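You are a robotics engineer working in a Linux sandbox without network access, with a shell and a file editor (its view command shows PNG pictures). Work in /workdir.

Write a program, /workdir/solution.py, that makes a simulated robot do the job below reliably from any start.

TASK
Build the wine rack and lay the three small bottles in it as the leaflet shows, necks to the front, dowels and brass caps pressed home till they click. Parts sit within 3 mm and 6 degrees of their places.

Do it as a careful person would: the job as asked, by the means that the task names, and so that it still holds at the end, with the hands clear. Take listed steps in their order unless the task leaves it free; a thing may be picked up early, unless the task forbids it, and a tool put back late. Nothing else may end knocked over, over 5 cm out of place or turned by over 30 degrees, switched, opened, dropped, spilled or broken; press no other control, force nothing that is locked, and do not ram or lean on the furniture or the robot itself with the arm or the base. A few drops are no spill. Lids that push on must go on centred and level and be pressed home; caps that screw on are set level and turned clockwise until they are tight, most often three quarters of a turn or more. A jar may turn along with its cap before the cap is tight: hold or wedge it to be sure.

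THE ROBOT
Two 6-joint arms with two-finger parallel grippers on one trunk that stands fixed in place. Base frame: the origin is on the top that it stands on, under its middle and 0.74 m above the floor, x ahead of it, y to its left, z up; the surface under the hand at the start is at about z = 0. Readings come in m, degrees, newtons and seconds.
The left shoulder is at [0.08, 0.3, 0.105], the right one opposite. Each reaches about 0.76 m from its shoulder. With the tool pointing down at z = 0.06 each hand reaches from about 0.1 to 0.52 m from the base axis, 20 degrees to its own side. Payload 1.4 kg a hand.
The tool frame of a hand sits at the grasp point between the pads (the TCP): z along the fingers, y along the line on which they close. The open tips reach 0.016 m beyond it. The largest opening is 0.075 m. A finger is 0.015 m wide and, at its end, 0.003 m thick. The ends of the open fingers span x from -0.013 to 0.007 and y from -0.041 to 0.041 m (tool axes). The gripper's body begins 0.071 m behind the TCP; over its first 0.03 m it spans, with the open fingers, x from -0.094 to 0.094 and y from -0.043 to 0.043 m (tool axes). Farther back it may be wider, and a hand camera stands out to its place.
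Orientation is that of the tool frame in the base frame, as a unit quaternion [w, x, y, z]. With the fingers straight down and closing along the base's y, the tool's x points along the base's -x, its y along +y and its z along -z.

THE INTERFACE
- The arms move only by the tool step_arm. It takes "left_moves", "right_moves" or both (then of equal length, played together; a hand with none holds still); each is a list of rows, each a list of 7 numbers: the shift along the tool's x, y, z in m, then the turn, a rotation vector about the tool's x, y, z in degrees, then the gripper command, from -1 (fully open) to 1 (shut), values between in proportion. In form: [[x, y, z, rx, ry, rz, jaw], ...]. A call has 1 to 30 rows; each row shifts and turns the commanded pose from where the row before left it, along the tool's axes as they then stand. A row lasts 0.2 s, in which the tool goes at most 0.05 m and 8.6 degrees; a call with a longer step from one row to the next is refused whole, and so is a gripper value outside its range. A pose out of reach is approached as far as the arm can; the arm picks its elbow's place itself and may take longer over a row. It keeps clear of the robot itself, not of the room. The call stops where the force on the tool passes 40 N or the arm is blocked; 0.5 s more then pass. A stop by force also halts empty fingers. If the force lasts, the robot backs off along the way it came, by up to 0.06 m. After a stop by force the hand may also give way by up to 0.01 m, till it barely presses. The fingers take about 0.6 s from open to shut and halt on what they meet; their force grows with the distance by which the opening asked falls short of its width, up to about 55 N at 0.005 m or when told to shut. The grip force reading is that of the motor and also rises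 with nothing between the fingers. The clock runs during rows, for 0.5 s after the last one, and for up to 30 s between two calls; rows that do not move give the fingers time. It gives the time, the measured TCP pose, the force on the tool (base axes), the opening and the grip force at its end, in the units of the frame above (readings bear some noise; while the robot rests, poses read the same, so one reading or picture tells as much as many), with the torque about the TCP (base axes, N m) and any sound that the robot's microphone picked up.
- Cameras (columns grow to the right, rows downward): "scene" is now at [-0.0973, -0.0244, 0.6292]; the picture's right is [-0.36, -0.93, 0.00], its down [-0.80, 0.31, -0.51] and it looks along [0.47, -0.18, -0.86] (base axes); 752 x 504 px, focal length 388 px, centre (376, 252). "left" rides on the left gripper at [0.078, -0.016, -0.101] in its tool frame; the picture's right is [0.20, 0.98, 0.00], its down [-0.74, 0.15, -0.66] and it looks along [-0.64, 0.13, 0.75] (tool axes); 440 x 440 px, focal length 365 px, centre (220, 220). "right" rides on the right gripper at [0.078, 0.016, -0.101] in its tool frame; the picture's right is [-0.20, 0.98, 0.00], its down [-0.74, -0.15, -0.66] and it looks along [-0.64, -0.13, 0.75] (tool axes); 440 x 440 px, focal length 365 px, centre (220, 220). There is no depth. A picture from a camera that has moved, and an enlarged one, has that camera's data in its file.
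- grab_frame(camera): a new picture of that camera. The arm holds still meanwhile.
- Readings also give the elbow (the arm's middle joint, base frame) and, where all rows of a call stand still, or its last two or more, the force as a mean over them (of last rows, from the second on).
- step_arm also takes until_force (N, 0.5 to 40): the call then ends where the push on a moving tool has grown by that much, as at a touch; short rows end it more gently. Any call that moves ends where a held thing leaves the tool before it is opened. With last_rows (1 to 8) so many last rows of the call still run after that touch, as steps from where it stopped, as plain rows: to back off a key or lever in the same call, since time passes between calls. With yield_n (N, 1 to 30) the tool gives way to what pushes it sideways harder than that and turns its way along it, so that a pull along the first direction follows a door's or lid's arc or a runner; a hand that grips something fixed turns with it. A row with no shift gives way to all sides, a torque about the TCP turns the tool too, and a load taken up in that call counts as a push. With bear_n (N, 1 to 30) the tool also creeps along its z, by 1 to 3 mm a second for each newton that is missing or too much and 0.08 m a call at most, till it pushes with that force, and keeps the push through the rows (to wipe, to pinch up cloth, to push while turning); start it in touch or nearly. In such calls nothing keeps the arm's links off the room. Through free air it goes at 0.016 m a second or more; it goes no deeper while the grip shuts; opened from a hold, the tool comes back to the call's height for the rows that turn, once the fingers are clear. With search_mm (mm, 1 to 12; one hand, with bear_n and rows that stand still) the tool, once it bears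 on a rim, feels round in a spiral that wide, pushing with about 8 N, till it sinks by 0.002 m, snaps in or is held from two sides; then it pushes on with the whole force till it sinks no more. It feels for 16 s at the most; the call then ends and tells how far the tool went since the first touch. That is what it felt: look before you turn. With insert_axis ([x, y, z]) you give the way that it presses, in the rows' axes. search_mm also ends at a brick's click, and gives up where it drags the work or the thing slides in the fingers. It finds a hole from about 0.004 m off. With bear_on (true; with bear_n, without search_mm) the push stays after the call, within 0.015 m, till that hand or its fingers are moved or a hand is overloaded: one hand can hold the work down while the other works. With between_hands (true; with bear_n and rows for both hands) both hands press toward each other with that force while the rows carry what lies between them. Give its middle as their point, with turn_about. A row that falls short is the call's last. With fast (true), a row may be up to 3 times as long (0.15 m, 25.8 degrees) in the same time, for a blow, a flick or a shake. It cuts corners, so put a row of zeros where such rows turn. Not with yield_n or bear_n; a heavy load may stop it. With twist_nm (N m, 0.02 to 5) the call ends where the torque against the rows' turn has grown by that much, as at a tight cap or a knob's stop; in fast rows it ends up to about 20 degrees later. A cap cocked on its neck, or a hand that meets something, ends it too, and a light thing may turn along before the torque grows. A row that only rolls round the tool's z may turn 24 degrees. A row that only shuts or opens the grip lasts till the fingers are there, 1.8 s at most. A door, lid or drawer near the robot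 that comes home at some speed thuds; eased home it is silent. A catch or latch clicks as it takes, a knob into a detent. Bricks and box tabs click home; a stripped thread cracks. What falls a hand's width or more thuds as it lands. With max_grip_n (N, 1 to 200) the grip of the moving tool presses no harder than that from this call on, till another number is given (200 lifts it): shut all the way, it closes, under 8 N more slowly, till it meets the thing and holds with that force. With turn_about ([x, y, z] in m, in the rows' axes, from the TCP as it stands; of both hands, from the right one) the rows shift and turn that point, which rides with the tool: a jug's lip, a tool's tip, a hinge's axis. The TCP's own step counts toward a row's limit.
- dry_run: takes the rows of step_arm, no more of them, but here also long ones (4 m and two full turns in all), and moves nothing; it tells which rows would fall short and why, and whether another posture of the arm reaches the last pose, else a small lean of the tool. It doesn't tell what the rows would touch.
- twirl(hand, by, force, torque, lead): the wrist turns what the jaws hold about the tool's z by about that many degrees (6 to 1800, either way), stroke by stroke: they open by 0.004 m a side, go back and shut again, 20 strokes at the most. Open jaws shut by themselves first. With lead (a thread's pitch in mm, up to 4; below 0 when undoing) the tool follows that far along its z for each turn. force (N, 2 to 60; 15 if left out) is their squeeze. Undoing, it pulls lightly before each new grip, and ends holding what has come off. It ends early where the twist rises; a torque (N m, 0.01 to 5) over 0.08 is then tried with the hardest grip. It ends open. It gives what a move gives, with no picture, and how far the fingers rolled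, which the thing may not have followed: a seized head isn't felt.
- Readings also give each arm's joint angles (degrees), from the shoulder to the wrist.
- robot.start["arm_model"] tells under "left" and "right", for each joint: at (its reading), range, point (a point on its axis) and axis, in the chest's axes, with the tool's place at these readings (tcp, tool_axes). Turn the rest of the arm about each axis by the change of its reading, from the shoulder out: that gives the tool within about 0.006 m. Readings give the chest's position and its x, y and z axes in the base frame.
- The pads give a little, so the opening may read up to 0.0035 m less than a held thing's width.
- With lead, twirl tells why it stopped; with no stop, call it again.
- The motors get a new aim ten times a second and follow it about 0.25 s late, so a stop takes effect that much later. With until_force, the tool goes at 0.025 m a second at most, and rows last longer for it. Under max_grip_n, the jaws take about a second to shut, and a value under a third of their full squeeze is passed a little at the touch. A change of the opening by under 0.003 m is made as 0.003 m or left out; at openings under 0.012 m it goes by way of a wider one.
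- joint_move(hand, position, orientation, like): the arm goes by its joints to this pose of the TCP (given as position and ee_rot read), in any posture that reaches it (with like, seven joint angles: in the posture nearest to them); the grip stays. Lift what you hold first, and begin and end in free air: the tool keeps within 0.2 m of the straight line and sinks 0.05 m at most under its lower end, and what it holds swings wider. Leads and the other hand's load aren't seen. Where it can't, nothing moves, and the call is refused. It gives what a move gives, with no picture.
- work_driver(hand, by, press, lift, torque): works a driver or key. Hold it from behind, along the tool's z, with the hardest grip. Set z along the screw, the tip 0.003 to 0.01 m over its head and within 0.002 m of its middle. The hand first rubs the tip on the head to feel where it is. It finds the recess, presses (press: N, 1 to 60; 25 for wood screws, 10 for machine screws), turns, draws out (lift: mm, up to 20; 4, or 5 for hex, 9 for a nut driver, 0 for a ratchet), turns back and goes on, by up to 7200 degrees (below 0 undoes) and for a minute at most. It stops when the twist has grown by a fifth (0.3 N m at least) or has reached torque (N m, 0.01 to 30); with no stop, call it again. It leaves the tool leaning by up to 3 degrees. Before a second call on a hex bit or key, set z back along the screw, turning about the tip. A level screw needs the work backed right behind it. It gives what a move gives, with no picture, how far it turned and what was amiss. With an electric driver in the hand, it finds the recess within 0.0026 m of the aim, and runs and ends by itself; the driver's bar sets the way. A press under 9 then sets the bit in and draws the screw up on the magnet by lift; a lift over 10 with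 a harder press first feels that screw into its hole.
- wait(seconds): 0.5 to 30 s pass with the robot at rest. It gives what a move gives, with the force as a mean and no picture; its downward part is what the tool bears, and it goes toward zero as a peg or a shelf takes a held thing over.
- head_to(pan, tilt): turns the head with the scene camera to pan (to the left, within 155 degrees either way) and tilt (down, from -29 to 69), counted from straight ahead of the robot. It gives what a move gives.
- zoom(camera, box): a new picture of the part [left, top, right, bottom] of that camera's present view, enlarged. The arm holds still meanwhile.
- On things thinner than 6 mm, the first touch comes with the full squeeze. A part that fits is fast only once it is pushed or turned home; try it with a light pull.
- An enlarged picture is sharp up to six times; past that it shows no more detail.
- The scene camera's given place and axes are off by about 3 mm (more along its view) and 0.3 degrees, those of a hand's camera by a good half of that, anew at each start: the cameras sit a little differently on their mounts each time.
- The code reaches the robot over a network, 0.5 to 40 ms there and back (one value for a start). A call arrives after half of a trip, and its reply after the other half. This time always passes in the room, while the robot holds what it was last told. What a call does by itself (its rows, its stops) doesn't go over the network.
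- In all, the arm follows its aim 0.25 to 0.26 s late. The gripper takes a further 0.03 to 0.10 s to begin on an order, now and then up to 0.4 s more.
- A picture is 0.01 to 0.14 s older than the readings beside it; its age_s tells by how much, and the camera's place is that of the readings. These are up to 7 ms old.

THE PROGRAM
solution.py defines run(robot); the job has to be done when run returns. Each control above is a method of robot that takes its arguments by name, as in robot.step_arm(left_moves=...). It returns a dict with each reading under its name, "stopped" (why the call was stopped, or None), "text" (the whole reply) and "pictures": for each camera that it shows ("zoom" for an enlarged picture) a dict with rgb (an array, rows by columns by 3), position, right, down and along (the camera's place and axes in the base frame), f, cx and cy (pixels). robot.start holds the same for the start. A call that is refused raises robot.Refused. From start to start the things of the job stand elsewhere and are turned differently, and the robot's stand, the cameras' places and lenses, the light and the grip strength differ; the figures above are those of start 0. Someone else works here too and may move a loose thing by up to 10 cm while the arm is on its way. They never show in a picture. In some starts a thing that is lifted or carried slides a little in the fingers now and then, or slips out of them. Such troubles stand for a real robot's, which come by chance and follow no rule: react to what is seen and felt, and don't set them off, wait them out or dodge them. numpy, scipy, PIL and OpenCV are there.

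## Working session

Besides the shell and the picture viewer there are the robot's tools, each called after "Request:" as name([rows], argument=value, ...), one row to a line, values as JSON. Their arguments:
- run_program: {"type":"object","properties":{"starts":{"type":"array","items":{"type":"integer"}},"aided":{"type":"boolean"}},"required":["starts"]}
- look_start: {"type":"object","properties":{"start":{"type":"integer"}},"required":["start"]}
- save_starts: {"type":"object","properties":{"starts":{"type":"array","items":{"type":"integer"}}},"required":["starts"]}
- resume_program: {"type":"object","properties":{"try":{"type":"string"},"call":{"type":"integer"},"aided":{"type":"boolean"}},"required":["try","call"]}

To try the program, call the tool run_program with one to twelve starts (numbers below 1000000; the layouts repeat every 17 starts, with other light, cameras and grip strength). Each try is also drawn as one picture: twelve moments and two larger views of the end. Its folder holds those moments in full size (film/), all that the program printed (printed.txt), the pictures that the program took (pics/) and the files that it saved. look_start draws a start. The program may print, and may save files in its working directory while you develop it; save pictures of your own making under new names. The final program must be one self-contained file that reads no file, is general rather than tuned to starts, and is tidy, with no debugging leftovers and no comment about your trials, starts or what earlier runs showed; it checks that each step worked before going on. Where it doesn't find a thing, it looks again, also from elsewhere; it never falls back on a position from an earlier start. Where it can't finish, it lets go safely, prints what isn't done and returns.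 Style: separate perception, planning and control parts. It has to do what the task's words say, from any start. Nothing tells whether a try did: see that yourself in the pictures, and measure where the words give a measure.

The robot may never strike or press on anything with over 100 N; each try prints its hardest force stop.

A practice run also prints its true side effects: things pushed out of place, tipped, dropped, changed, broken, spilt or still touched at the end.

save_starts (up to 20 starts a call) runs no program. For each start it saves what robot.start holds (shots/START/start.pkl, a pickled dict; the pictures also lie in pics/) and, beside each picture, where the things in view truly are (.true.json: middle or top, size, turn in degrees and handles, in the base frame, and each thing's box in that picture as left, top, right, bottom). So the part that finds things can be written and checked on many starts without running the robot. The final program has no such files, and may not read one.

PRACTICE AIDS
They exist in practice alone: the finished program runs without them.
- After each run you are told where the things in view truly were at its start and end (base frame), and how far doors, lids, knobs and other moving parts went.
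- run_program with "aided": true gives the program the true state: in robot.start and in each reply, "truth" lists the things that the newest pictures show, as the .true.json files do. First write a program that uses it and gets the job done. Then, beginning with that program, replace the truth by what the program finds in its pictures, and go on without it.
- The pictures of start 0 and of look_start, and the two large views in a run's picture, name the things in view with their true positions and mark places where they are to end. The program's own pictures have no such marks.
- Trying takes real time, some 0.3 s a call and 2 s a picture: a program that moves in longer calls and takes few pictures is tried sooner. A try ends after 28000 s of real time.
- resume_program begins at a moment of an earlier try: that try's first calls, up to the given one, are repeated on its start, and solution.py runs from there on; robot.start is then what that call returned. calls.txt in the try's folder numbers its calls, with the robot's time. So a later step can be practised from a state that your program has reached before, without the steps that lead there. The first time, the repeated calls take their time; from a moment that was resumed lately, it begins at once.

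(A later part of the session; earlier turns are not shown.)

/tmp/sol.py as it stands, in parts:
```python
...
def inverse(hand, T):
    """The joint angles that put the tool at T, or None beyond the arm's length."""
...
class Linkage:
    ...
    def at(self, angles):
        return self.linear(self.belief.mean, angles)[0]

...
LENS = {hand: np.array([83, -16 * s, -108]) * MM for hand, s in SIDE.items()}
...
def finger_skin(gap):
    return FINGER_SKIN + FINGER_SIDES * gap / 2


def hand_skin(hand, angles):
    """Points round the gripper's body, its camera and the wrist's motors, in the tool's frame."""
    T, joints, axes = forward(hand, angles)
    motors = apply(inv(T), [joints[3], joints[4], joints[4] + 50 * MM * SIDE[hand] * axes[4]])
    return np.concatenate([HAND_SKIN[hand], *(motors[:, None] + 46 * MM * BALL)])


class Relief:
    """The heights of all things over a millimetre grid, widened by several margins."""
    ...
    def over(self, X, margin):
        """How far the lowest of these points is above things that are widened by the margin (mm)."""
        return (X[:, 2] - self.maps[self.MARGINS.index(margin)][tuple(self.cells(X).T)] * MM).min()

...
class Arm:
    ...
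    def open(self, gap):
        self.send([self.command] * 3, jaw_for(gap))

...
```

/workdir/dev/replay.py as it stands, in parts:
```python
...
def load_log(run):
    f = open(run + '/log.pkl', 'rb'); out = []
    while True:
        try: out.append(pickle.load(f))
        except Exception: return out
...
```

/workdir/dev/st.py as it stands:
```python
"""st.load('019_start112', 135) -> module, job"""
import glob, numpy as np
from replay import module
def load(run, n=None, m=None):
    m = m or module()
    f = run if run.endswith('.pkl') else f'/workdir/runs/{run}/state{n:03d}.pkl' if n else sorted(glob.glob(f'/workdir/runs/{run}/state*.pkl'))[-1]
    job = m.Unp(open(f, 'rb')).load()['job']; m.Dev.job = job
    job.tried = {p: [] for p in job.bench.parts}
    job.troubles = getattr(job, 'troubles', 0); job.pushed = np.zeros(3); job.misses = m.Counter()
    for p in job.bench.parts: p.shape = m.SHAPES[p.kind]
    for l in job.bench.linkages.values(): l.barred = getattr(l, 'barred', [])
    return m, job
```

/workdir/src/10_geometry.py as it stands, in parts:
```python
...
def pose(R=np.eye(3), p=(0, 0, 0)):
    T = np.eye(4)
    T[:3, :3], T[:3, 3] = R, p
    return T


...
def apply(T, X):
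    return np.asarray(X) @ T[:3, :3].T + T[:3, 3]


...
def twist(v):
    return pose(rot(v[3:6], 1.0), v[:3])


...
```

```bash
cd /workdir; cat src/10_geometry.py | sed -n 100,276p; ls runs/030_start262 | tr '\n' ' ' | cut -c1-1500
```

```text
def circle_samples(centre, radius, step):
    n = max(12, int(round(2 * np.pi * radius / step)))
    a = (np.arange(n) + 0.5) * 2 * np.pi / n
    out = np.c_[np.cos(a), np.sin(a), np.zeros(n)]
    return np.asarray(centre) + radius * out, np.c_[-out[:, 1], out[:, 0], out[:, 2]], out


class Shape:
    """A solid made of boxes (low, high), cylinders along z (radius, bottom, top) and hulls (normals, limits)."""

    def __init__(self, boxes=(), cylinders=(), hulls=(), corners=()):
        self.boxes = np.array(boxes, float).reshape(-1, 2, 3)
        self.cylinders = np.array(cylinders, float).reshape(-1, 3)
        self.hulls = [(np.r_[np.eye(3), -np.eye(3)], np.r_[high, -low]) for low, high in self.boxes] + list(hulls)
        corners = np.array([*corners, *self.boxes.reshape(-1, 3),
                            *(c for r, a, b in self.cylinders for c in ((-r, -r, a), (r, r, b)))])
        self.low, self.high = corners.min(0), corners.max(0)
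        self.middle, self.reach = (self.low + self.high) / 2, norm(self.high - self.low) / 2

    def hides(self, eye, X, grow):
        """Which of the points X the solid, grown by that much, covers as seen from the eye (own frame)."""
        d = eye - X
        hit = np.zeros(len(X), bool)
        for normals, limits in self.hulls:
            rate = d @ normals.T + 1e-12
            t = (limits + grow - X @ normals.T) / rate
            hit |= np.where(rate < 0, t, 0).max(1) < np.where(rate > 0, t, 1).min(1)
        for radius, bottom, top in self.cylinders:
            dd, dx = (d[:, :2] ** 2).sum(1) + 1e-12, (d[:, :2] * X[:, :2]).sum(1)
            root = np.sqrt(np.maximum(dx * dx - dd * ((X[:, :2] ** 2).sum(1) - (radius + grow) ** 2), 0))
            a, b = (np.array([[bottom - grow], [top + grow]]) - X[:, 2]) / (d[:, 2] + 1e-12)
            hit |= (np.maximum(np.maximum((-dx - root) / dd, np.minimum(a, b)), 0)
                    < np.minimum(np.minimum((-dx + root) / dd, np.maximum(a, b)), 1))
        return hit

    def distance(self, X):
        """Signed distance of points (own frame) from the boxes and cylinders."""
        gaps = [np.maximum(low - X, X - high) for low, high in self.boxes]
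        gaps += [np.stack([np.hypot(X[:, 0], X[:, 1]) - r, np.maximum(a - X[:, 2], X[:, 2] - b)], -1)
                 for r, a, b in self.cylinders]
        return np.min([norm(np.maximum(gap, 0)) + np.minimum(gap.max(-1), 0) for gap in gaps], 0)

    def top(self, T, X):
        """The heights of the solid's flat-faced pieces at the pose T over these places; zero beside them."""
        X, height = apply(inv(T), X * (1, 1, 0)), np.zeros(len(X))
        for normals, limits in self.hulls:
            rate = normals @ T[2, :3] + 1e-12
            t = (limits - X @ normals.T) / rate
            low, high = t[:, rate < 0].max(1), t[:, rate > 0].min(1)
            height = np.maximum(height, high * (low < high))
        return height

    @cached_property
    def core(self):
        """The skin, drawn in toward the long axis."""
        size = self.high - self.low
        return self.middle + (self.skin - self.middle) * np.where(size == size.max(), 1, 0.4)

    def outward(self, X):
        """The directions away from the solid's core at points of its surface."""
        depth = (self.high - self.low).min() / 2
        return unit(X - np.clip(X, self.low + depth, self.high - depth))

    def outline(self, eye, step):
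        """Visible edge points, their tangents and their weights (own frame)."""
        X, D, W = zip(*self.edges(eye, step))
        W = np.concatenate([np.full(len(x), w) for x, w in zip(X, W)])
        X, D = np.concatenate(X), np.concatenate(D)
        seen = ~self.hides(eye, X, -0.5 * MM)
        return X[seen], D[seen], W[seen]


class Turned(Shape):
    """A body of revolution about z; its profile lists (radius, z, weight as a crease) in mm."""

    def __init__(self, profile, cylinders):
        super().__init__(cylinders=np.array(cylinders) * MM)
        self.profile = np.array(profile, float) * [MM, MM, 1]
        side = np.diff(self.profile[:, :2], axis=0)
        self.normals = unit(np.c_[side[:, 1], -side[:, 0]])
        self.radius, self.length = self.profile[:, :2].max(0)
        heights = np.linspace(0, self.length, int(self.length / (6 * MM)) + 2)
        radii = np.interp(heights, self.profile[1:-1, 1] + 1e-9 * np.arange(len(profile) - 2), self.profile[1:-1, 0])
        self.skin = np.concatenate([circle_samples([0, 0, z], r, 8 * MM)[0] for r, z in zip(radii, heights)])

    def edges(self, eye, step):
        reach = np.hypot(eye[0], eye[1]) + 1e-9
        for (r0, z0, _), (r1, z1, _), (nr, nz) in zip(self.profile, self.profile[1:], self.normals):
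            c = (nr * r0 - nz * (eye[2] - z0)) / (nr * reach) if abs(nr) > 1e-6 else 2
            if abs(c) < 1 and np.hypot(r1 - r0, z1 - z0) > 0.4 * step:
                for a in bearing(eye) + np.arccos(c) * np.array([-1, 1]):
                    u = np.array([np.cos(a), np.sin(a)])
                    yield *line_samples([*(r0 * u), z0], [*(r1 * u), z1], step), 1.0
        for (r, z, crease), below, above in zip(self.profile[1:-1], self.normals, self.normals[1:]):
            X, D, out = circle_samples([0, 0, z], r, step)
            sight = eye - X
            view = np.c_[(sight * out).sum(1), sight[:, 2]]
            a, b = view @ below > 0, view @ above > 0
            if below[0] * above[1] - below[1] * above[0] > 1e-6:
                yield X[a != b], D[a != b], 1.0
            if crease:
                yield X[a & b], D[a & b], crease


class Bar(Shape):
    """A side profile (x, z) drawn out along y, with upright holes (x, y, top, radius); all in mm."""

    def __init__(self, profile, width, boxes, holes=()):
        self.profile, self.half = np.array(profile, float) * MM, width / 2 * MM
        super().__init__([([x0 * MM, -self.half, 0], [x1 * MM, self.half, top * MM]) for x0, x1, top in boxes])
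        self.holes = np.array(holes, float).reshape(-1, 4) * MM
        rim = np.concatenate([line_samples(p, q, 8 * MM)[0] for p, q in zip(self.profile, np.roll(self.profile, -1, 0))])
        self.skin = np.concatenate([np.insert(np.r_[rim, self.profile], 1, y, 1) for y in (-self.half, 0, self.half)])

    @cache
    def creases(self, step):
        """Points and tangents along all edges, the two faces that meet at each, and the faces' normals and limits."""
        P, side = np.insert(self.profile, 1, 0, 1), self.half * EY
        Q, count = np.roll(P, -1, 0), len(P)
        normals = np.r_[unit(np.cross(EY, Q - P)), [-EY, EY]]
        lines = [(P[i] + s * side, Q[i] + s * side, (i, count + (s > 0))) for i in range(count) for s in (-1, 1)]
        lines += [(P[i] - side, P[i] + side, (i, (i - 1) % count)) for i in range(count) if normals[i] @ normals[(i - 1) % count] < 0.8]
        X, D = zip(*(line_samples(a, b, step) for a, b, _ in lines))
        faces = np.repeat([pair for *_, pair in lines], [len(x) for x in X], 0)
        return np.concatenate(X), np.concatenate(D), faces, normals, (normals * np.r_[P, [-side, side]]).sum(1)

    def edges(self, eye, step):
        X, D, faces, normals, limits = self.creases(2 ** (round(4 * np.log2(step)) / 4))
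        front = normals @ eye > limits
        shown, foot = front[faces].sum(1), (faces == 0).any(1) & ~front[0]
        for chosen, weight in (((shown > 0) & foot, 0.3), (shown == 2, 0.6), ((shown == 1) & ~foot, 1.0)):
            yield X[chosen], D[chosen], weight
        for x, y, top, radius in self.holes:
            if not 0 < eye[2] < top:
                yield *circle_samples([x, y, top if eye[2] > 0 else 0], radius, step * 0.6)[:2], 1.0


class Group(Shape):
    """Bars at poses that keep their sides along the axes."""

    def __init__(self, *members):
        self.members = members
        super().__init__([np.sort(apply(T, box), 0) for bar, T in members for box in bar.boxes])
        self.skin = np.concatenate([apply(T, bar.skin) for bar, T in members])

    def edges(self, eye, step):
        for bar, T in self.members:
            for X, D, weight in bar.edges(apply(inv(T), eye), step):
                yield apply(T, X), D @ T[:3, :3].T, weight


class Loft(Shape):
    """Rectangles (z, x0, x1, y0, y1) in mm, from high z to low, joined by flat faces; the first ones give edges."""

    def __init__(self, sections, edged):
        self.rings = np.array([[(x0, y0, z), (x1, y0, z), (x1, y1, z), (x0, y1, z)] for z, x0, x1, y0, y1 in sections]) * MM
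        self.edged, hulls = edged, []
        for a, b in zip(self.rings, self.rings[1:]):
            normals = np.r_[unit(np.cross(b - a, np.roll(a, -1, 0) - a)), [EZ, -EZ]]
            hulls.append((normals, (normals * np.r_[a, a[:1], b[:1]]).sum(1)))
        super().__init__(hulls=hulls, corners=self.rings.reshape(-1, 3))
        lines = [(a[k], b[k]) for a, b in zip(self.rings, self.rings[1:]) for k in range(4)]
        lines += [(a[k] + share * (a[k + 1] - a[k]), b[k] + share * (b[k + 1] - b[k]))
                  for a, b in zip(self.rings, self.rings[1:]) for k in (0, 2) for share in (1 / 3, 2 / 3)]
        self.skin = np.concatenate([self.rings[0]] + [line_samples(a, b, 7 * MM)[0] for a, b in lines])

    def edges(self, eye, step):
        for i, (a, b, (normals, limits)) in enumerate(zip(self.rings[:self.edged], self.rings[1:], self.hulls)):
            front = normals @ eye > limits
            for k in range(4):
                if front[k] != front[(k - 1) % 4]:
                    yield *line_samples(a[k], b[k], step), 1.0
                if i == 0 and front[k] != front[4]:
                    yield *line_samples(a[k], a[(k + 1) % 4], step / 3), 1.0


calls.txt dev.txt film film.png log.pkl pics printed.txt solution.py start.pkl state001.pkl state036.pkl state054.pkl state099.pkl state112.pkl state163.pkl state195.pkl state225.pkl state249.pkl state280.pkl state314.pkl state344.pkl state370.pkl state402.pkl state452.pkl state485.pkl state527.pkl state537.pkl state554.pkl state555.pkl state556.pkl state557.pkl state558.pkl state559.pkl state560.pkl state561.pkl v017.jpg v021.jpg v024.jpg v027.jpg v033.jpg v036.jpg v039.jpg v045.jpg v046.jpg v050.jpg v068.jpg v073.jpg v078.jpg v079.jpg v084.jpg v088.jpg v091.jpg v099.jpg v104.jpg v108.jpg v125.jpg v130.jpg v135.jpg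 v138.jpg v140.jpg v141.jpg v163.jpg v167.jpg v176.jpg v179.jpg v181.jpg v182.jpg v195.jpg v200.jpg v206.jpg v207.jpg v210.jpg v214.jpg v217.jpg v225.jpg v231.jpg v236.jpg v241.jpg v249.jpg v262.jpg v266.jpg v272.jpg v273.jpg v276.jpg v294.jpg v299.jpg v304.jpg v305.jpg v310.jpg v327.jpg v331.jpg v336.jpg v337.jpg v340.jpg v358.jpg v363.jpg v365.jpg v384.jpg v388.jpg v393.jpg v394.jpg v398.jpg v415.jpg v419.jpg v426.jpg v427.jpg v433.jpg v439.jpg v444.jpg v452.jpg v466.jpg v470.jpg v475.jpg v476.jpg v481.jpg v498.jpg v502.jpg v507.jpg v508.jpg v511.jpg v516.jpg v519.jpg v527.jpg v533.jpg v551.jpg 
```

```bash
cd /workdir; cat src/40_belief.py
```

```text
# ======================================================================================
# Perception: one Kalman filter over the cameras' mounts, the arms' errors and the parts' places
# ======================================================================================

def spread(shifts, turns):
    """A covariance of a twist from deviations in mm and degrees."""
    return np.diag(np.r_[np.broadcast_to(shifts, 3) * MM, np.broadcast_to(turns, 3) * DEG] ** 2)


class Belief:
    """A Gaussian over all unknowns, which their owners hold as blocks."""

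    def __init__(self):
        self.mean, self.cov = np.zeros(0), np.zeros((0, 0))

    def add(self, cov, mean=0.0):
        block = slice(len(self.mean), len(self.mean) + len(cov))
        self.mean, self.cov = np.r_[self.mean, np.broadcast_to(mean, len(cov))], np.pad(self.cov, (0, len(cov)))
        self.cov[block, block] = cov
        return block

    def reset(self, block, cov):
        self.mean[block] = self.cov[block] = self.cov[:, block] = 0
        self.cov[block, block] = cov

    def loosen(self, block, cov, keep=1.0):
        """Adds uncertainty to a block, of whose old value only the share keep lasts."""
        self.mean[block] *= keep
        self.cov[block] *= keep
        self.cov[:, block] *= keep
        self.cov[block, block] += cov

    def observe(self, gradient, error, noise):
        """Takes in one measured number that is off by this error from what the mean gives."""
        reach = self.cov @ gradient
        gain = reach / (gradient @ reach + noise ** 2)
        self.mean, self.cov = self.mean + gain * error, self.cov - np.outer(gain, reach)


class Frame:
    """A pose that hangs on a parent frame (or the room), uncertain by a twist in its own axes."""

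    def __init__(self, belief, parent, local, cov):
        self.belief, self.parent, self.local = belief, parent, local
        self.block = None if cov is None else belief.add(cov)

    def linear(self, x):
        """The pose for the unknowns x, and its twist in the room for a change of each of them."""
        T, J = self.parent.linear(x) if self.parent else (np.eye(4), np.zeros((6, len(x))))
        T = T @ self.local
        if self.block:
            T = T @ twist(x[self.block])
            J[:, self.block] += adjoint(T)
        return T, J

    @property
    def pose(self):
        return self.linear(self.belief.mean)[0]

    @property
    def offset(self):
        """The pose in the parent's frame."""
        return self.local @ twist(self.belief.mean[self.block]) if self.block else self.local

    def attach(self, parent, T, cov, axes=None):
        """Hangs the frame on a parent at the room pose T; cov is that of a twist of the frame axes (default: level at T)."""
        A = adjoint(inv(T) @ (shift(*T[:3, 3]) if axes is None else axes))
        self.parent, self.local = parent, inv(parent.pose) @ T if parent else T
        self.belief.reset(self.block, A @ cov @ A.T)

    def doubt(self, cov, axes=None):
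        """Adds the uncertainty of a twist of the frame axes (default: level at its own place)."""
        T = self.pose
        A = adjoint(inv(T) @ (shift(*T[:3, 3]) if axes is None else axes))
        self.belief.loosen(self.block, A @ cov @ A.T)

    def reframe(self, T):
        """Calls another room pose the frame's own, for a thing that looks the same there."""
        change, cov = inv(self.pose) @ T, self.belief.cov
        self.local, self.belief.mean[self.block] = self.offset @ change, 0
        cov[self.block] = adjoint(inv(change)) @ cov[self.block]
        cov[:, self.block] = cov[:, self.block] @ adjoint(inv(change)).T


class Part(Frame):
    """A frame with a shape; its state is lost, loose, held, fitted or built in."""

    def __init__(self, belief, kind, shape, parent=None, cov=np.zeros((6, 6))):
        super().__init__(belief, parent, np.eye(4), cov)
        self.kind, self.shape, self.state, self.clicked = kind, shape, "lost", False

    @property
    def middle(self):
        return apply(self.pose, self.shape.middle)

    @property
    def upright(self):
        return self.pose[2, 2] > 0.85

    @property
    def toppled(self):
        return self.kind not in BOTTLES and self.pose[2, 2] < 0.995


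class Linkage:
    """Where an arm's tool truly is at given angles: joint offsets, sag, a shifted base and a rest that varies with posture."""
    REST = spread(0.5, 0.15)

    def __init__(self, belief, hand):
        self.belief, self.hand, self.angles, self.barred = belief, hand, None, []
        self.offsets = belief.add(np.eye(6) * (1.5 * DEG) ** 2)
        self.sag = belief.add(np.diag(np.array([0, 0.04, 0.06, 0.25, 0.4, 0]) * DEG) ** 2, np.array([0, 0.04, 0.07, 0.45, 1.0, 0]) * DEG)
        self.base, self.rest = belief.add(spread(5, 0.7)), belief.add(self.REST)
        self.fingers = [Part(belief, "finger", FINGERS[side], self, cov=None) for side in (1, -1)]

    def linear(self, x, angles=None):
        angles = self.angles if angles is None else angles
        torques, B = weight_torques(self.hand, angles), twist(x[self.base])
        T, points, axes = forward(self.hand, angles + x[self.offsets] + x[self.sag] * torques)
        T = B @ T @ twist(x[self.rest])
        J = np.zeros((6, len(x)))
        J[:, self.offsets] = adjoint(B) @ np.c_[np.cross(points, axes), axes].T
        J[:, self.sag] = J[:, self.offsets] * torques
        J[:, self.base], J[:, self.rest] = adjoint(B), adjoint(T)
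        return T, J

    @property
    def pose(self):
        return self.at(self.angles)

    def at(self, angles):
        return self.linear(self.belief.mean, angles)[0]

    def solve(self, T, rounds=2):
        """The angles at which the tool truly is at T, or None."""
        x = self.belief.mean
        bent = inverse(self.hand, inv(twist(x[self.base])) @ T @ inv(twist(x[self.rest])))
        if bent is None:
            return None
        angles = bent - x[self.offsets]
        for _ in range(rounds):
            angles = bent - x[self.offsets] - x[self.sag] * weight_torques(self.hand, angles)
        return angles

    def update(self, angles, gap):
        if self.angles is not None:
            keep = np.exp(-norm(angles - self.angles) / (40 * DEG))
            self.belief.loosen(self.rest, (1 - keep ** 2) * self.REST, keep)
        self.angles = angles
        for finger, side in zip(self.fingers, (1, -1)):
            finger.local = shift(y=side * gap / 2)

    def body(self, angles):
        """The arm as shapes with their poses."""
        T, points = self.at(angles), forward(self.hand, angles)[1]
        pieces = [(finger.shape, T @ finger.local) for finger in self.fingers] + [(PALM, T), (HAND_CAMERA, T)]
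        joints = [points[0] * (1, 1, 0), *points[1:4], points[5]]
        for a, b in zip(joints, joints[1:]):
            axis = unit(b - a)
            along = pose(rot(unit(np.cross(EZ, axis)), np.arccos(axis[2])), a)
            pieces.append((Shape(cylinders=[(0.036, -0.035, norm(b - a) + 0.035)]), along))
        return pieces


class Match:
    """The outcome of laying parts on a picture: a new mean and covariance, and how well each part's edges were met."""

    def __init__(self, mean, cov, support, seen):
        self.mean, self.cov, self.support, self.seen = mean, cov, support, seen


STRETCH = 0.7 * MM * 24 * MM


def align(belief, view, camera, parts, covers, slide=()):
    """An iterated Kalman step that lays the parts' edges on the picture's; covers are (shape, room pose, margin).

    Light makes things look a little larger or smaller than they are, so each part may swell and stretch as a whole.
    """
    def relate(x):
        C, Jc = camera.linear(x)
        back = inv(C)
        frames = [part.linear(x) for part in parts]
        return back, [back @ T for T, _ in frames], np.concatenate([adjoint(back) @ (J - Jc) for _, J in frames])

    def outlines(back, poses):
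        fixed = [(shape, back @ T, grow) for shape, T, grow in covers]
        moving = [(part.shape, M, 1.2 * MM if part.kind == "finger" else 0.0) for part, M in zip(parts, poses)]
        return [visible_edges(view, part.shape, M, fixed + moving[:i] + moving[i + 1:])
                for i, (part, M) in enumerate(zip(parts, poses))]

    x, count = belief.mean.copy(), len(parts)
    back, poses, J = relate(x)
    edges = outlines(back, poses)
    blocks = [slice(6 * i, 6 * i + 6) for i in range(count)]
    S, spans = J @ belief.cov @ J.T, np.full(count, 2.5)
    for i, (M, (X, D, _)) in enumerate(zip(poses, edges)):
        if len(X):
            G = edge_gradients(view, apply(M, X), project_edges(view, M, X, D)[1])
            spans[i] += 2.5 * np.sqrt(np.percentile(((G @ S[blocks[i], blocks[i]]) * G).sum(1), 80))
    final = False
    for turn_number in range(12):
        flat = [project_edges(view, M, X, D) for M, (X, D, _) in zip(poses, edges)]
        wide = [i for i in range(count) if turn_number == 0 and parts[i] in slide and spans[i] > 12 and len(edges[i][0])]
        if wide:
            uv, normal, W = (np.concatenate([(*flat[i], edges[i][2])[k] for i in wide]) for k in range(3))
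            slid = ((best_slide(view, uv, normal, W, min(spans[wide].max(), 110)) - uv) * normal).sum(1)
            slid = dict(zip(wide, np.split(slid, np.cumsum([len(edges[i][0]) for i in wide])[:-1])))
        spans = np.minimum(spans, 36)
        rows = {}
        for i, (M, (X, _, W), (uv, normal)) in enumerate(zip(poses, edges, flat)):
            if len(X) and (i in wide or not wide):
                P = apply(M, X)
                offset, clear = (slid[i], np.ones(len(X))) if i in wide else match_edges(view, uv, normal, spans[i])
                noise = np.hypot(0.5, 0.12 * MM * view.f / np.median(P[:, 2]))
                G = edge_gradients(view, P, normal)
                shape = parts[i].shape
                growth = np.array([0.7 * noise * np.median(P[:, 2]) / view.f * shape.outward(X),
                                   STRETCH / shape.reach ** 2 * (X - shape.middle)])
                rows[i] = G, offset, W * clear, noise, (G[:, :3] * (growth @ M[:3, :3].T)).sum(-1)
        S, moved, step = J @ belief.cov @ J.T, J @ (x - belief.mean), np.zeros(6 * count)
        for tight in (0.6, 0.4, 0.25, 0.25):
            A, b = np.zeros((6 * count, 6 * count)), np.zeros(6 * count)
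            for i, (G, offset, W, noise, swell) in rows.items():
                width = max(tight * spans[i], 1.5 * noise)
                w = W / (1 + len(W) / 40) / max(noise, 0.1 * spans[i]) ** 2
                if i not in wide:
                    w = w / (1 + ((offset - G @ step[blocks[i]]) / width) ** 2) ** 2
                weighted = G.T * w - (G.T * w) @ swell.T @ np.linalg.solve(np.eye(2) + (swell * w) @ swell.T, swell * w)
                A[blocks[i], blocks[i]], b[blocks[i]] = weighted @ G, weighted @ offset
            gain = np.linalg.inv(np.eye(6 * count) + A @ S)
            pull = gain @ (b + A @ moved)
            step = S @ pull - moved
        reach = belief.cov @ J.T
        x = belief.mean + reach @ pull
        if final:
            break
        final = spans.max() <= 4
        back, poses, J = relate(x)
        if wide or final or turn_number == 2:
            edges = outlines(back, poses)
        spans = np.maximum(np.minimum(spans * 0.65, 20 if wide else 36), 2.5)
    support, seen = dict.fromkeys(parts, 0.0), dict.fromkeys(parts, 0.0)
    for i, (G, offset, W, noise, swell) in rows.items():
        seen[parts[i]] = edges[i][2].sum()
        support[parts[i]] = W @ np.exp(-0.5 * ((offset - G @ step[blocks[i]]) / (2.5 * noise)) ** 2) / seen[parts[i]]
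    cov = belief.cov - reach @ gain @ A @ reach.T
    return Match(x, (cov + cov.T) / 2, support, seen)
```

```bash
cd /workdir; sed -n 1,100p src/10_geometry.py; grep -n "ASIDE\|PARKED" src/[1-5]*.py; ls runs/030_start262/pics | wc -l; ls runs/030_start262/pics | tail -40 | tr '\n' ' '
```

```text
from collections import Counter
from contextlib import contextmanager, suppress
from functools import cache, cached_property, partial
from itertools import chain, filterfalse, islice, product, takewhile

import cv2
import numpy as np
from scipy.spatial.transform import Rotation

# ======================================================================================
# Geometry: poses are 4 x 4 matrices, twists are three shifts and a rotation vector
# ======================================================================================

MM = 0.001
DEG = np.pi / 180
EX, EY, EZ = np.eye(3)


def rot(axis, angle):
    return cv2.Rodrigues(np.asarray(axis, float) * angle)[0]


def pose(R=np.eye(3), p=(0, 0, 0)):
    T = np.eye(4)
    T[:3, :3], T[:3, 3] = R, p
    return T


def shift(x=0.0, y=0.0, z=0.0):
    return pose(p=(x, y, z))


def about(point, yaw):
    """A turn about the upright through a point."""
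    return shift(*point) @ turn(EZ, yaw) @ shift(*-point)


def above(T, height):
    return shift(z=height) @ T


def turn(axis, angle):
    return pose(rot(axis, angle))


def level(x, y, z, yaw=0.0):
    return pose(rot(EZ, yaw), (x, y, z))


def inv(T):
    return pose(T[:3, :3].T, -T[:3, :3].T @ T[:3, 3])


def apply(T, X):
    return np.asarray(X) @ T[:3, :3].T + T[:3, 3]


def norm(v):
    return np.sqrt((np.asarray(v, float) ** 2).sum(-1))


def unit(v):
    return np.asarray(v, float) / np.maximum(norm(v), 1e-12)[..., None]


def wrap(angle, period=2 * np.pi):
    return (angle + period / 2) % period - period / 2


def bearing(v):
    return np.arctan2(v[1], v[0])


def twist(v):
    return pose(rot(v[3:6], 1.0), v[:3])


def untwist(T):
    return np.r_[T[:3, 3], Rotation.from_matrix(T[:3, :3]).as_rotvec()]


def adjoint(T):
    """Takes a twist in the frame T to the same motion as a twist of the outer frame."""
    A = np.zeros((6, 6))
    A[:3, :3] = A[3:, 3:] = T[:3, :3]
    A[:3, 3:] = np.cross(T[:3, 3], T[:3, :3].T).T
    return A


def blend(A, B, k):
    """The pose a share k of the way from A to B."""
    return A @ twist(k * untwist(inv(A) @ B))


def line_samples(a, b, step):
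    a, b = np.asarray(a, float), np.asarray(b, float)
    n = max(1, int(round(norm(b - a) / step)))
    return a + (b - a) * (np.arange(n)[:, None] + 0.5) / n, np.tile(unit(b - a), (n, 1))


src/20_models.py:129:PARKED = {"left": np.array([-25, -20, 100, 70, 90, 0]) * DEG, "right": np.array([-30, -10, 90, 65, 90, 0]) * DEG}
src/20_models.py:130:ASIDE = list(np.array([[-95, 0, 80, 60, 90, 0], [-95, 50, 30, 70, 90, 0]]) * DEG)
402
539_zoom.json 539_zoom.png 540_zoom.json 540_zoom.png 544_left.json 544_left.png 549_right.json 549_right.png 550_zoom.json 550_zoom.png 553_right.json 553_right.png 558_right.json 558_right.png 561_right.json 561_right.png 570_right.json 570_right.png 576_left.json 576_left.png 585_scene.json 585_scene.png 586_zoom.json 586_zoom.png 587_zoom.json 587_zoom.png 588_zoom.json 588_zoom.png 589_zoom.json 589_zoom.png 590_zoom.json 590_zoom.png 591_zoom.json 591_zoom.png 592_zoom.json 592_zoom.png 593_zoom.json 593_zoom.png 594_zoom.json 594_zoom.png 
```

View /workdir/runs/030_start262/v533.jpg

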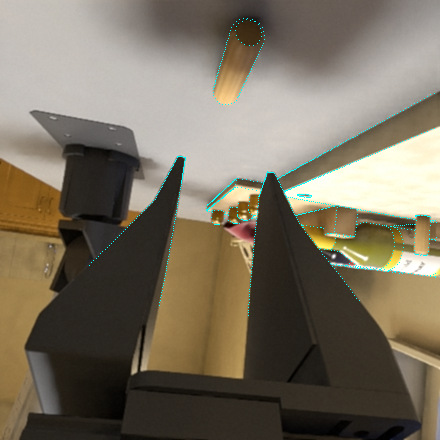

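```bash
cd /workdir/dev; cat > d1.py <<'E'
import sys, numpy as np
from st import load
from replay import load_log
np.set_printoptions(precision=1, suppress=True, linewidth=200)
run = sys.argv[1]; m, job = load(run, int(sys.argv[2]))
log = load_log('/workdir/runs/' + run)
calls = list(map(int, sys.argv[3:]))
cmd = {}
for n, name, kw, r in log:
    if name == 'joint_move':
        w, *xyz = kw['orientation']; cmd[kw['hand']] = m.pose(m.Rotation.from_quat([*xyz, w]).as_matrix(), kw['position'])
    if name == 'step_arm':
        hand = 'left' if 'left_moves' in kw else 'right'
        if hand in cmd:
            for row in kw[hand + '_moves']: cmd[hand] = cmd[hand] @ m.twist(np.r_[row[:3], np.array(row[3:6]) * m.DEG])
        if n in calls:
            w, *xyz = r[hand + '_ee_rot']; R = m.pose(m.Rotation.from_quat([*xyz, w]).as_matrix(), r[hand + '_position'])
            a = m.inverse(hand, R); c = m.inverse(hand, cmd[hand]); L = job.bench.linkages[hand]; T = L.at(a)
            print(n, hand, 'tool', T[:3, 3] * 1e3, 'cmd', L.at(c)[:3, 3] * 1e3, 'q', a / m.DEG, 'lag', (c - a) / m.DEG, 'F', np.array(r[hand + '_force']), r[hand + '_wrist_torque'])
            rel = m.Relief(job.bench, [p for p in job.bench.parts if p.toppled and p.state == 'loose' and p.kind not in m.FIXTURES])
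            for nm, X in (('fingers', m.finger_skin(r[hand + '_finger_gap'])), ('palm', m.PALM_SKIN), ('lens', m.LENS[hand] + 23e-3 * m.BALL), ('all', m.hand_skin(hand, a))):
                X = m.apply(T, X); print('    ', nm, 'over %.1f' % (rel.over(X, 1) * 1e3), 'lowest', X[X[:, 2].argmin()] * 1e3, end='')
            print()
E
python d1.py 030_start262 537 532 534; python d1.py 030_start262 485 480 482 483;  python d1.py 030_start262 280 275 277 278; python d1.py 030_start262 314 309 311 312; python d1.py 030_start262 54 49 51 52
```

```text
532 left tool [148.8 -72.4  62.1] cmd [143.6 -72.1  52.6] q [ 71.9  -0.6 128.2  10.6  77.  -11.4] lag [ 0.5  1.   1.  -1.4 -0.7 -0.7] F [ 1.5 -0.6  4. ] [0.12, 0.02, 0.15]
     fingers over 46.6 lowest [131.  -79.1  46.6]     palm over 95.8 lowest [106.4 -30.   95.8]     lens over 59.4 lowest [126.7  62.6  59.4]     all over 59.4 lowest [126.7  62.6  59.4]
534 left tool [147.2 -67.6  17.8] cmd [141.1 -70.9   7.2] q [ 72.1   4.4 133.5   1.9  77.2 -11.2] lag [ 0.5  1.7  1.7 -4.3 -1.   0.7] F [-0.4  0.4  1.3] [-0.06, -0.15, 0.07]
     fingers over 2.0 lowest [165.1 -73.6   2. ]     palm over 52.7 lowest [189.1 -25.6  52.7]     lens over 18.9 lowest [135.5  67.5  18.9]     all over 18.9 lowest [135.5  67.5  18.9]
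480 left tool [163.3 -45.9  59.6] cmd [162.3 -54.   56.5] q [ 74.1  28.4  82.9  69.4  88.4 -15.5] lag [ 0.5  1.4 -1.5 -0.3 -0.2 -0.8] F [-1.4  8.8 -1.4] [0.11, -0.02, 0.09]
     fingers over 43.7 lowest [181.2 -40.2  43.7]     palm over 113.3 lowest [205.6 -38.4 113.3]     lens over 145.4 lowest [155.3  45.5 145.4]     all over 113.3 lowest [205.6 -38.4 113.3]
482 left tool [162.1 -40.1  16.4] cmd [159.6 -41.9   4.4] q [ 74.2  30.7  89.8  61.7  88.5 -15.5] lag [ 0.6  1.4  0.7 -1.7  0.4  0.9] F [ 1.4 -0.7  6.4] [0.01, -0.03, -0.12]
     fingers over 0.5 lowest [179.8 -46.    0.5]     palm over 69.1 lowest [ 203.5 -138.    69.1]     lens over 104.4 lowest [154.6  35.3 104.4]     all over 69.1 lowest [ 203.5 -138.    69.1]
483 left tool [162.  -40.9  16.4] cmd [163.5 -56.6  11. ] q [ 74.3  30.7  89.7  61.6  88.7 -15.1] lag [ 0.6  1.4 -1.3 -2.5  0.5  0.7] F [-1.4  8.4  1.5] [0.02, 0.1, -0.09]
     fingers over 0.6 lowest [179.8 -46.7   0.6]     palm over 69.4 lowest [ 203.8 -138.5   69.4]     lens over 104.2 lowest [153.8  34.5 104.2]     all over 69.4 lowest [ 203.8 -138.5   69.4]
275 right tool [167.1 -43.2  63.3] cmd [166.2 -42.9  63.2] q [ 59.2 -18.  138.7  27.4  71.  -23.1] lag [-0.3 -0.7  0.9 -1.  -1.  -0.7] F [1.2 6.  2.5] [-0.12, 0.03, -0.12]
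     fingers over 47.0 lowest [149.8 -38.3  47. ]     palm over 101.4 lowest [124.6 -81.5 101.4]     lens over 75.7 lowest [ 145.1 -177.6   75.7]     all over 75.7 lowest [ 145.1 -177.6   75.7]
277 right tool [162.1 -47.4  17.8] cmd [158.2 -43.   10.2] q [ 59.6 -12.8 145.6  17.5  70.8 -22.6] lag [ 0.5  1.3  1.6 -3.7 -1.   0.8] F [ 1.6 -5.  10.3] [-0.07, -0.16, 0.04]
     fingers over 1.2 lowest [179.4 -43.1   1.2]     palm over 56.7 lowest [204.7 -84.8  56.7]     lens over 34.6 lowest [ 151.4 -181.5   34.6]     all over 34.6 lowest [ 151.4 -181.5   34.6]
278 right tool [162.1 -47.3  17.8] cmd [158.2 -43.   10.2] q [ 59.7 -12.8 145.6  17.5  71.  -22.5] lag [ 0.4  1.2  1.6 -3.7 -1.2  0.7] F [ 1.6 -5.4 11.6] [-0.09, -0.2, 0.04]
     fingers over 1.2 lowest [179.4 -43.    1.2]     palm over 56.8 lowest [204.6 -84.7  56.8]     lens over 34.7 lowest [ 151.1 -181.3   34.7]     all over 34.7 lowest [ 151.1 -181.3   34.7]
309 left tool [164.7 -14.2  62.1] cmd [161.3 -16.3  55.5] q [ 65.4  -7.7 131.6  21.6  73.9 -18.5] lag [ 0.3  0.9  0.9 -1.7 -1.  -0.7] F [0.7 1.3 3.7] [0.13, 0.04, 0.1]
     fingers over 46.0 lowest [146.9 -19.1  46. ]     palm over 75.2 lowest [122.9  25.1 100. ]     lens over 73.1 lowest [144.4 120.6  73.1]     all over 73.1 lowest [144.4 120.6  73.1]
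311 left tool [161.6 -11.5  18.1] cmd [159.3 -15.3  10.4] q [ 65.7  -3.  138.2  11.2  73.7 -18. ] lag [ 0.1  1.3  1.4 -3.6 -1.   0.4] F [ 1.2  3.1 10.8] [0.14, -0.15, -0.02]
     fingers over 1.8 lowest [179.3 -16.4   1.8]     palm over 31.1 lowest [204.3  26.8  56.1]     lens over 30.9 lowest [151.9 123.1  30.9]     all over 30.9 lowest [151.9 123.1  30.9]
312 left tool [161.6 -11.5  18.1] cmd [159.3 -15.3  10.4] q [ 65.7  -3.  138.2  11.2  73.7 -18. ] lag [ 0.1  1.3  1.4 -3.6 -1.   0.4] F [ 1.1  2.8 10.6] [0.18, -0.2, 0.01]
     fingers over 1.8 lowest [179.3 -16.4   1.8]     palm over 31.1 lowest [204.3  26.8  56.1]     lens over 30.9 lowest [151.9 123.1  30.9]     all over 30.9 lowest [151.9 123.1  30.9]
49 right tool [262.2 -47.7  71.9] cmd [262.2 -48.5  65.6] q [ 42.1  -2.  122.2  36.6  62.5 -40.3] lag [-0.5  0.7  0.9 -1.  -0.9 -0.8] F [-0.8  1.2  2.6] [-0.15, 0.03, -0.12]
     fingers over 42.5 lowest [283.9 -43.1  55.6]     palm over 95.4 lowest [304.8 -84.5 111.4]     lens over 72.6 lowest [ 253.2 -181.9   88.6]     all over 72.6 lowest [ 253.2 -181.9   88.6]
51 right tool [257.3 -50.   33.3] cmd [257.9 -48.1  20.6] q [ 42.5   0.5 129.1  27.5  62.7 -39.5] lag [ 0.7  1.7  1.3 -3.1  1.   0.5] F [ 1.5 -4.5 10.6] [-0.01, 0.16, 0.18]
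     fingers over 1.3 lowest [278.9 -45.7  16.7]     palm over 56.6 lowest [300.  -86.9  72.6]     lens over 34.9 lowest [ 247.6 -184.1   50.9]     all over 34.9 lowest [ 247.6 -184.1   50.9]
52 right tool [257.3 -49.9  33.2] cmd [257.9 -48.1  20.6] q [ 42.5   0.5 129.1  27.5  62.7 -39.4] lag [ 0.7  1.7  1.3 -3.1  1.   0.5] F [ 2.  -4.7 10.9] [-0.02, 0.22, 0.23]
     fingers over 1.2 lowest [278.9 -45.6  16.6]     palm over 56.5 lowest [300.  -86.8  72.5]     lens over 34.8 lowest [ 247.6 -184.    50.8]     all over 34.8 lowest [ 247.6 -184.    50.8]
```

```bash
cd /workdir; head -c 2500 layouts.txt; echo; python - <<'E'
import json,glob,collections
names=collections.defaultdict(list)
for s in list(range(17)):
    for f in glob.glob(f'/workdir/shots/{s}/pics/*scene*.true.json'):
        d=json.load(open(f))
        d = d if isinstance(d,list) else d.get('things',d)
        for t in d: names[t['name']].append((s,t))
for k,v in names.items(): print(k,len(v))
E
```

```text
== start 0 {'position': [-0.0973, -0.0244, 0.6292], 'right': [-0.3631, -0.9317, 0.0], 'down': [-0.8029, 0.3129, -0.5073], 'along': [0.4727, -0.1842, -0.8618], 'f': 388.0, 'cx': 376.0, 'cy': 252.0, 'age_s': 0.032}
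   beech dowel [0.212, 0.032, 0.035] -90.0 0 [0.012, 0.012, 0.048] 
   beech dowel [0.212, 0.094, 0.035] -90.0 0 [0.012, 0.012, 0.048] 
   beech dowel [0.212, 0.156, 0.035] -90.0 0 [0.012, 0.012, 0.048] 
   beech dowel [0.212, 0.218, 0.035] -90.0 0 [0.012, 0.012, 0.048] 
   brass post cap [0.206, -0.335, 0.02] -15.0 0 [0.021, 0.021, 0.022] 
   limestone plinth [0.203, -0.131, 0.008] -17.0 0 [0.23, 0.16, 0.016] 
   one bottle back rail [0.409, 0.125, 0.019] -90.0 0 [0.22, 0.024, 0.02] 
   one bottle neck rail [0.457, 0.125, 0.025] -90.0 0 [0.22, 0.024, 0.032] 
   rack post [0.263, 0.094, 0.051] -90.0 0 [0.024, 0.024, 0.083] 
   rack post [0.263, 0.156, 0.051] -90.0 0 [0.024, 0.024, 0.083] 
   rack post [0.263, 0.218, 0.051] -90.0 0 [0.024, 0.024, 0.083] 
   rack post [0.371, -0.019, 0.042] 98.0 0 [0.024, 0.024, 0.083] 
   small chardonnay bottle [0.375, -0.345, 0.043] -90.0 90 [0.052, 0.052, 0.19] 
   small merlot bottle [0.375, -0.425, 0.043] -90.0 90 [0.052, 0.052, 0.19] 
   two bottle back rail [0.313, 0.125, 0.019] -90.0 0 [0.22, 0.024, 0.02] 
   two bottle neck rail [0.361, 0.125, 0.025] -90.0 0 [0.22, 0.024, 0.032] 
== start 1 {'position': [-0.0915, -0.0114, 0.6315], 'right': [-0.1642, -0.9864, 0.0], 'down': [-0.8319, 0.1384, -0.5374], 'along': [0.5301, -0.0882, -0.8434], 'f': 351.0, 'cx': 376.0, 'cy': 252.0, 'age_s': 0.039}
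   beech dowel [0.194, 0.011, 0.015] 22.0 90 [0.012, 0.012, 0.048] 
   beech dowel [0.212, 0.094, 0.035] -90.0 0 [0.012, 0.012, 0.048] 
   beech dowel [0.212, 0.156, 0.035] -90.0 0 [0.012, 0.012, 0.048] 
   beech dowel [0.212, 0.218, 0.035] -90.0 0 [0.012, 0.012, 0.048] 
   brass post cap [0.223, -0.332, 0.02] -90.0 0 [0.021, 0.021, 0.022] 
   limestone plinth [0.355, -0.158, 0.008] -170.0 0 [0.23, 0.16, 0.016] 
   one bottle back rail [0.409, 0.125, 0.019] -90.0 0 [0.22, 0.024, 0.02] 
   one bottle neck rail [0.474, 0.233, 0.025] 97.0 0 [0.22, 0.024, 0.032] 
   rack post [0.188, -0.043, 0.042] 64.0 0 [0.024, 0.024, 0.083] 
   rack post [0.248, 0.165, 0.051] 100.0 0 [0.024, 0.024, 0.083] 
   rack post [0.252, 0.113, 0.051] 44.0 0 [0.024, 0.024, 0.083] 
   rack post [0.263, 0.218, 0.051] -90.0 0 [0.024, 0.024, 0.083] 
   small chardonnay bottle [0.375, -0.345, 0.043] -90.0 90 [0.052, 0.052, 0.19] 
   small merlot bottle [0
limestone plinth 17
rack post 68
two bottle back rail 17
two bottle neck rail 17
one bottle back rail 17
one bottle neck rail 17
small merlot bottle 17
small chardonnay bottle 17
beech dowel 62
brass post cap 17
small rose bottle 6
```

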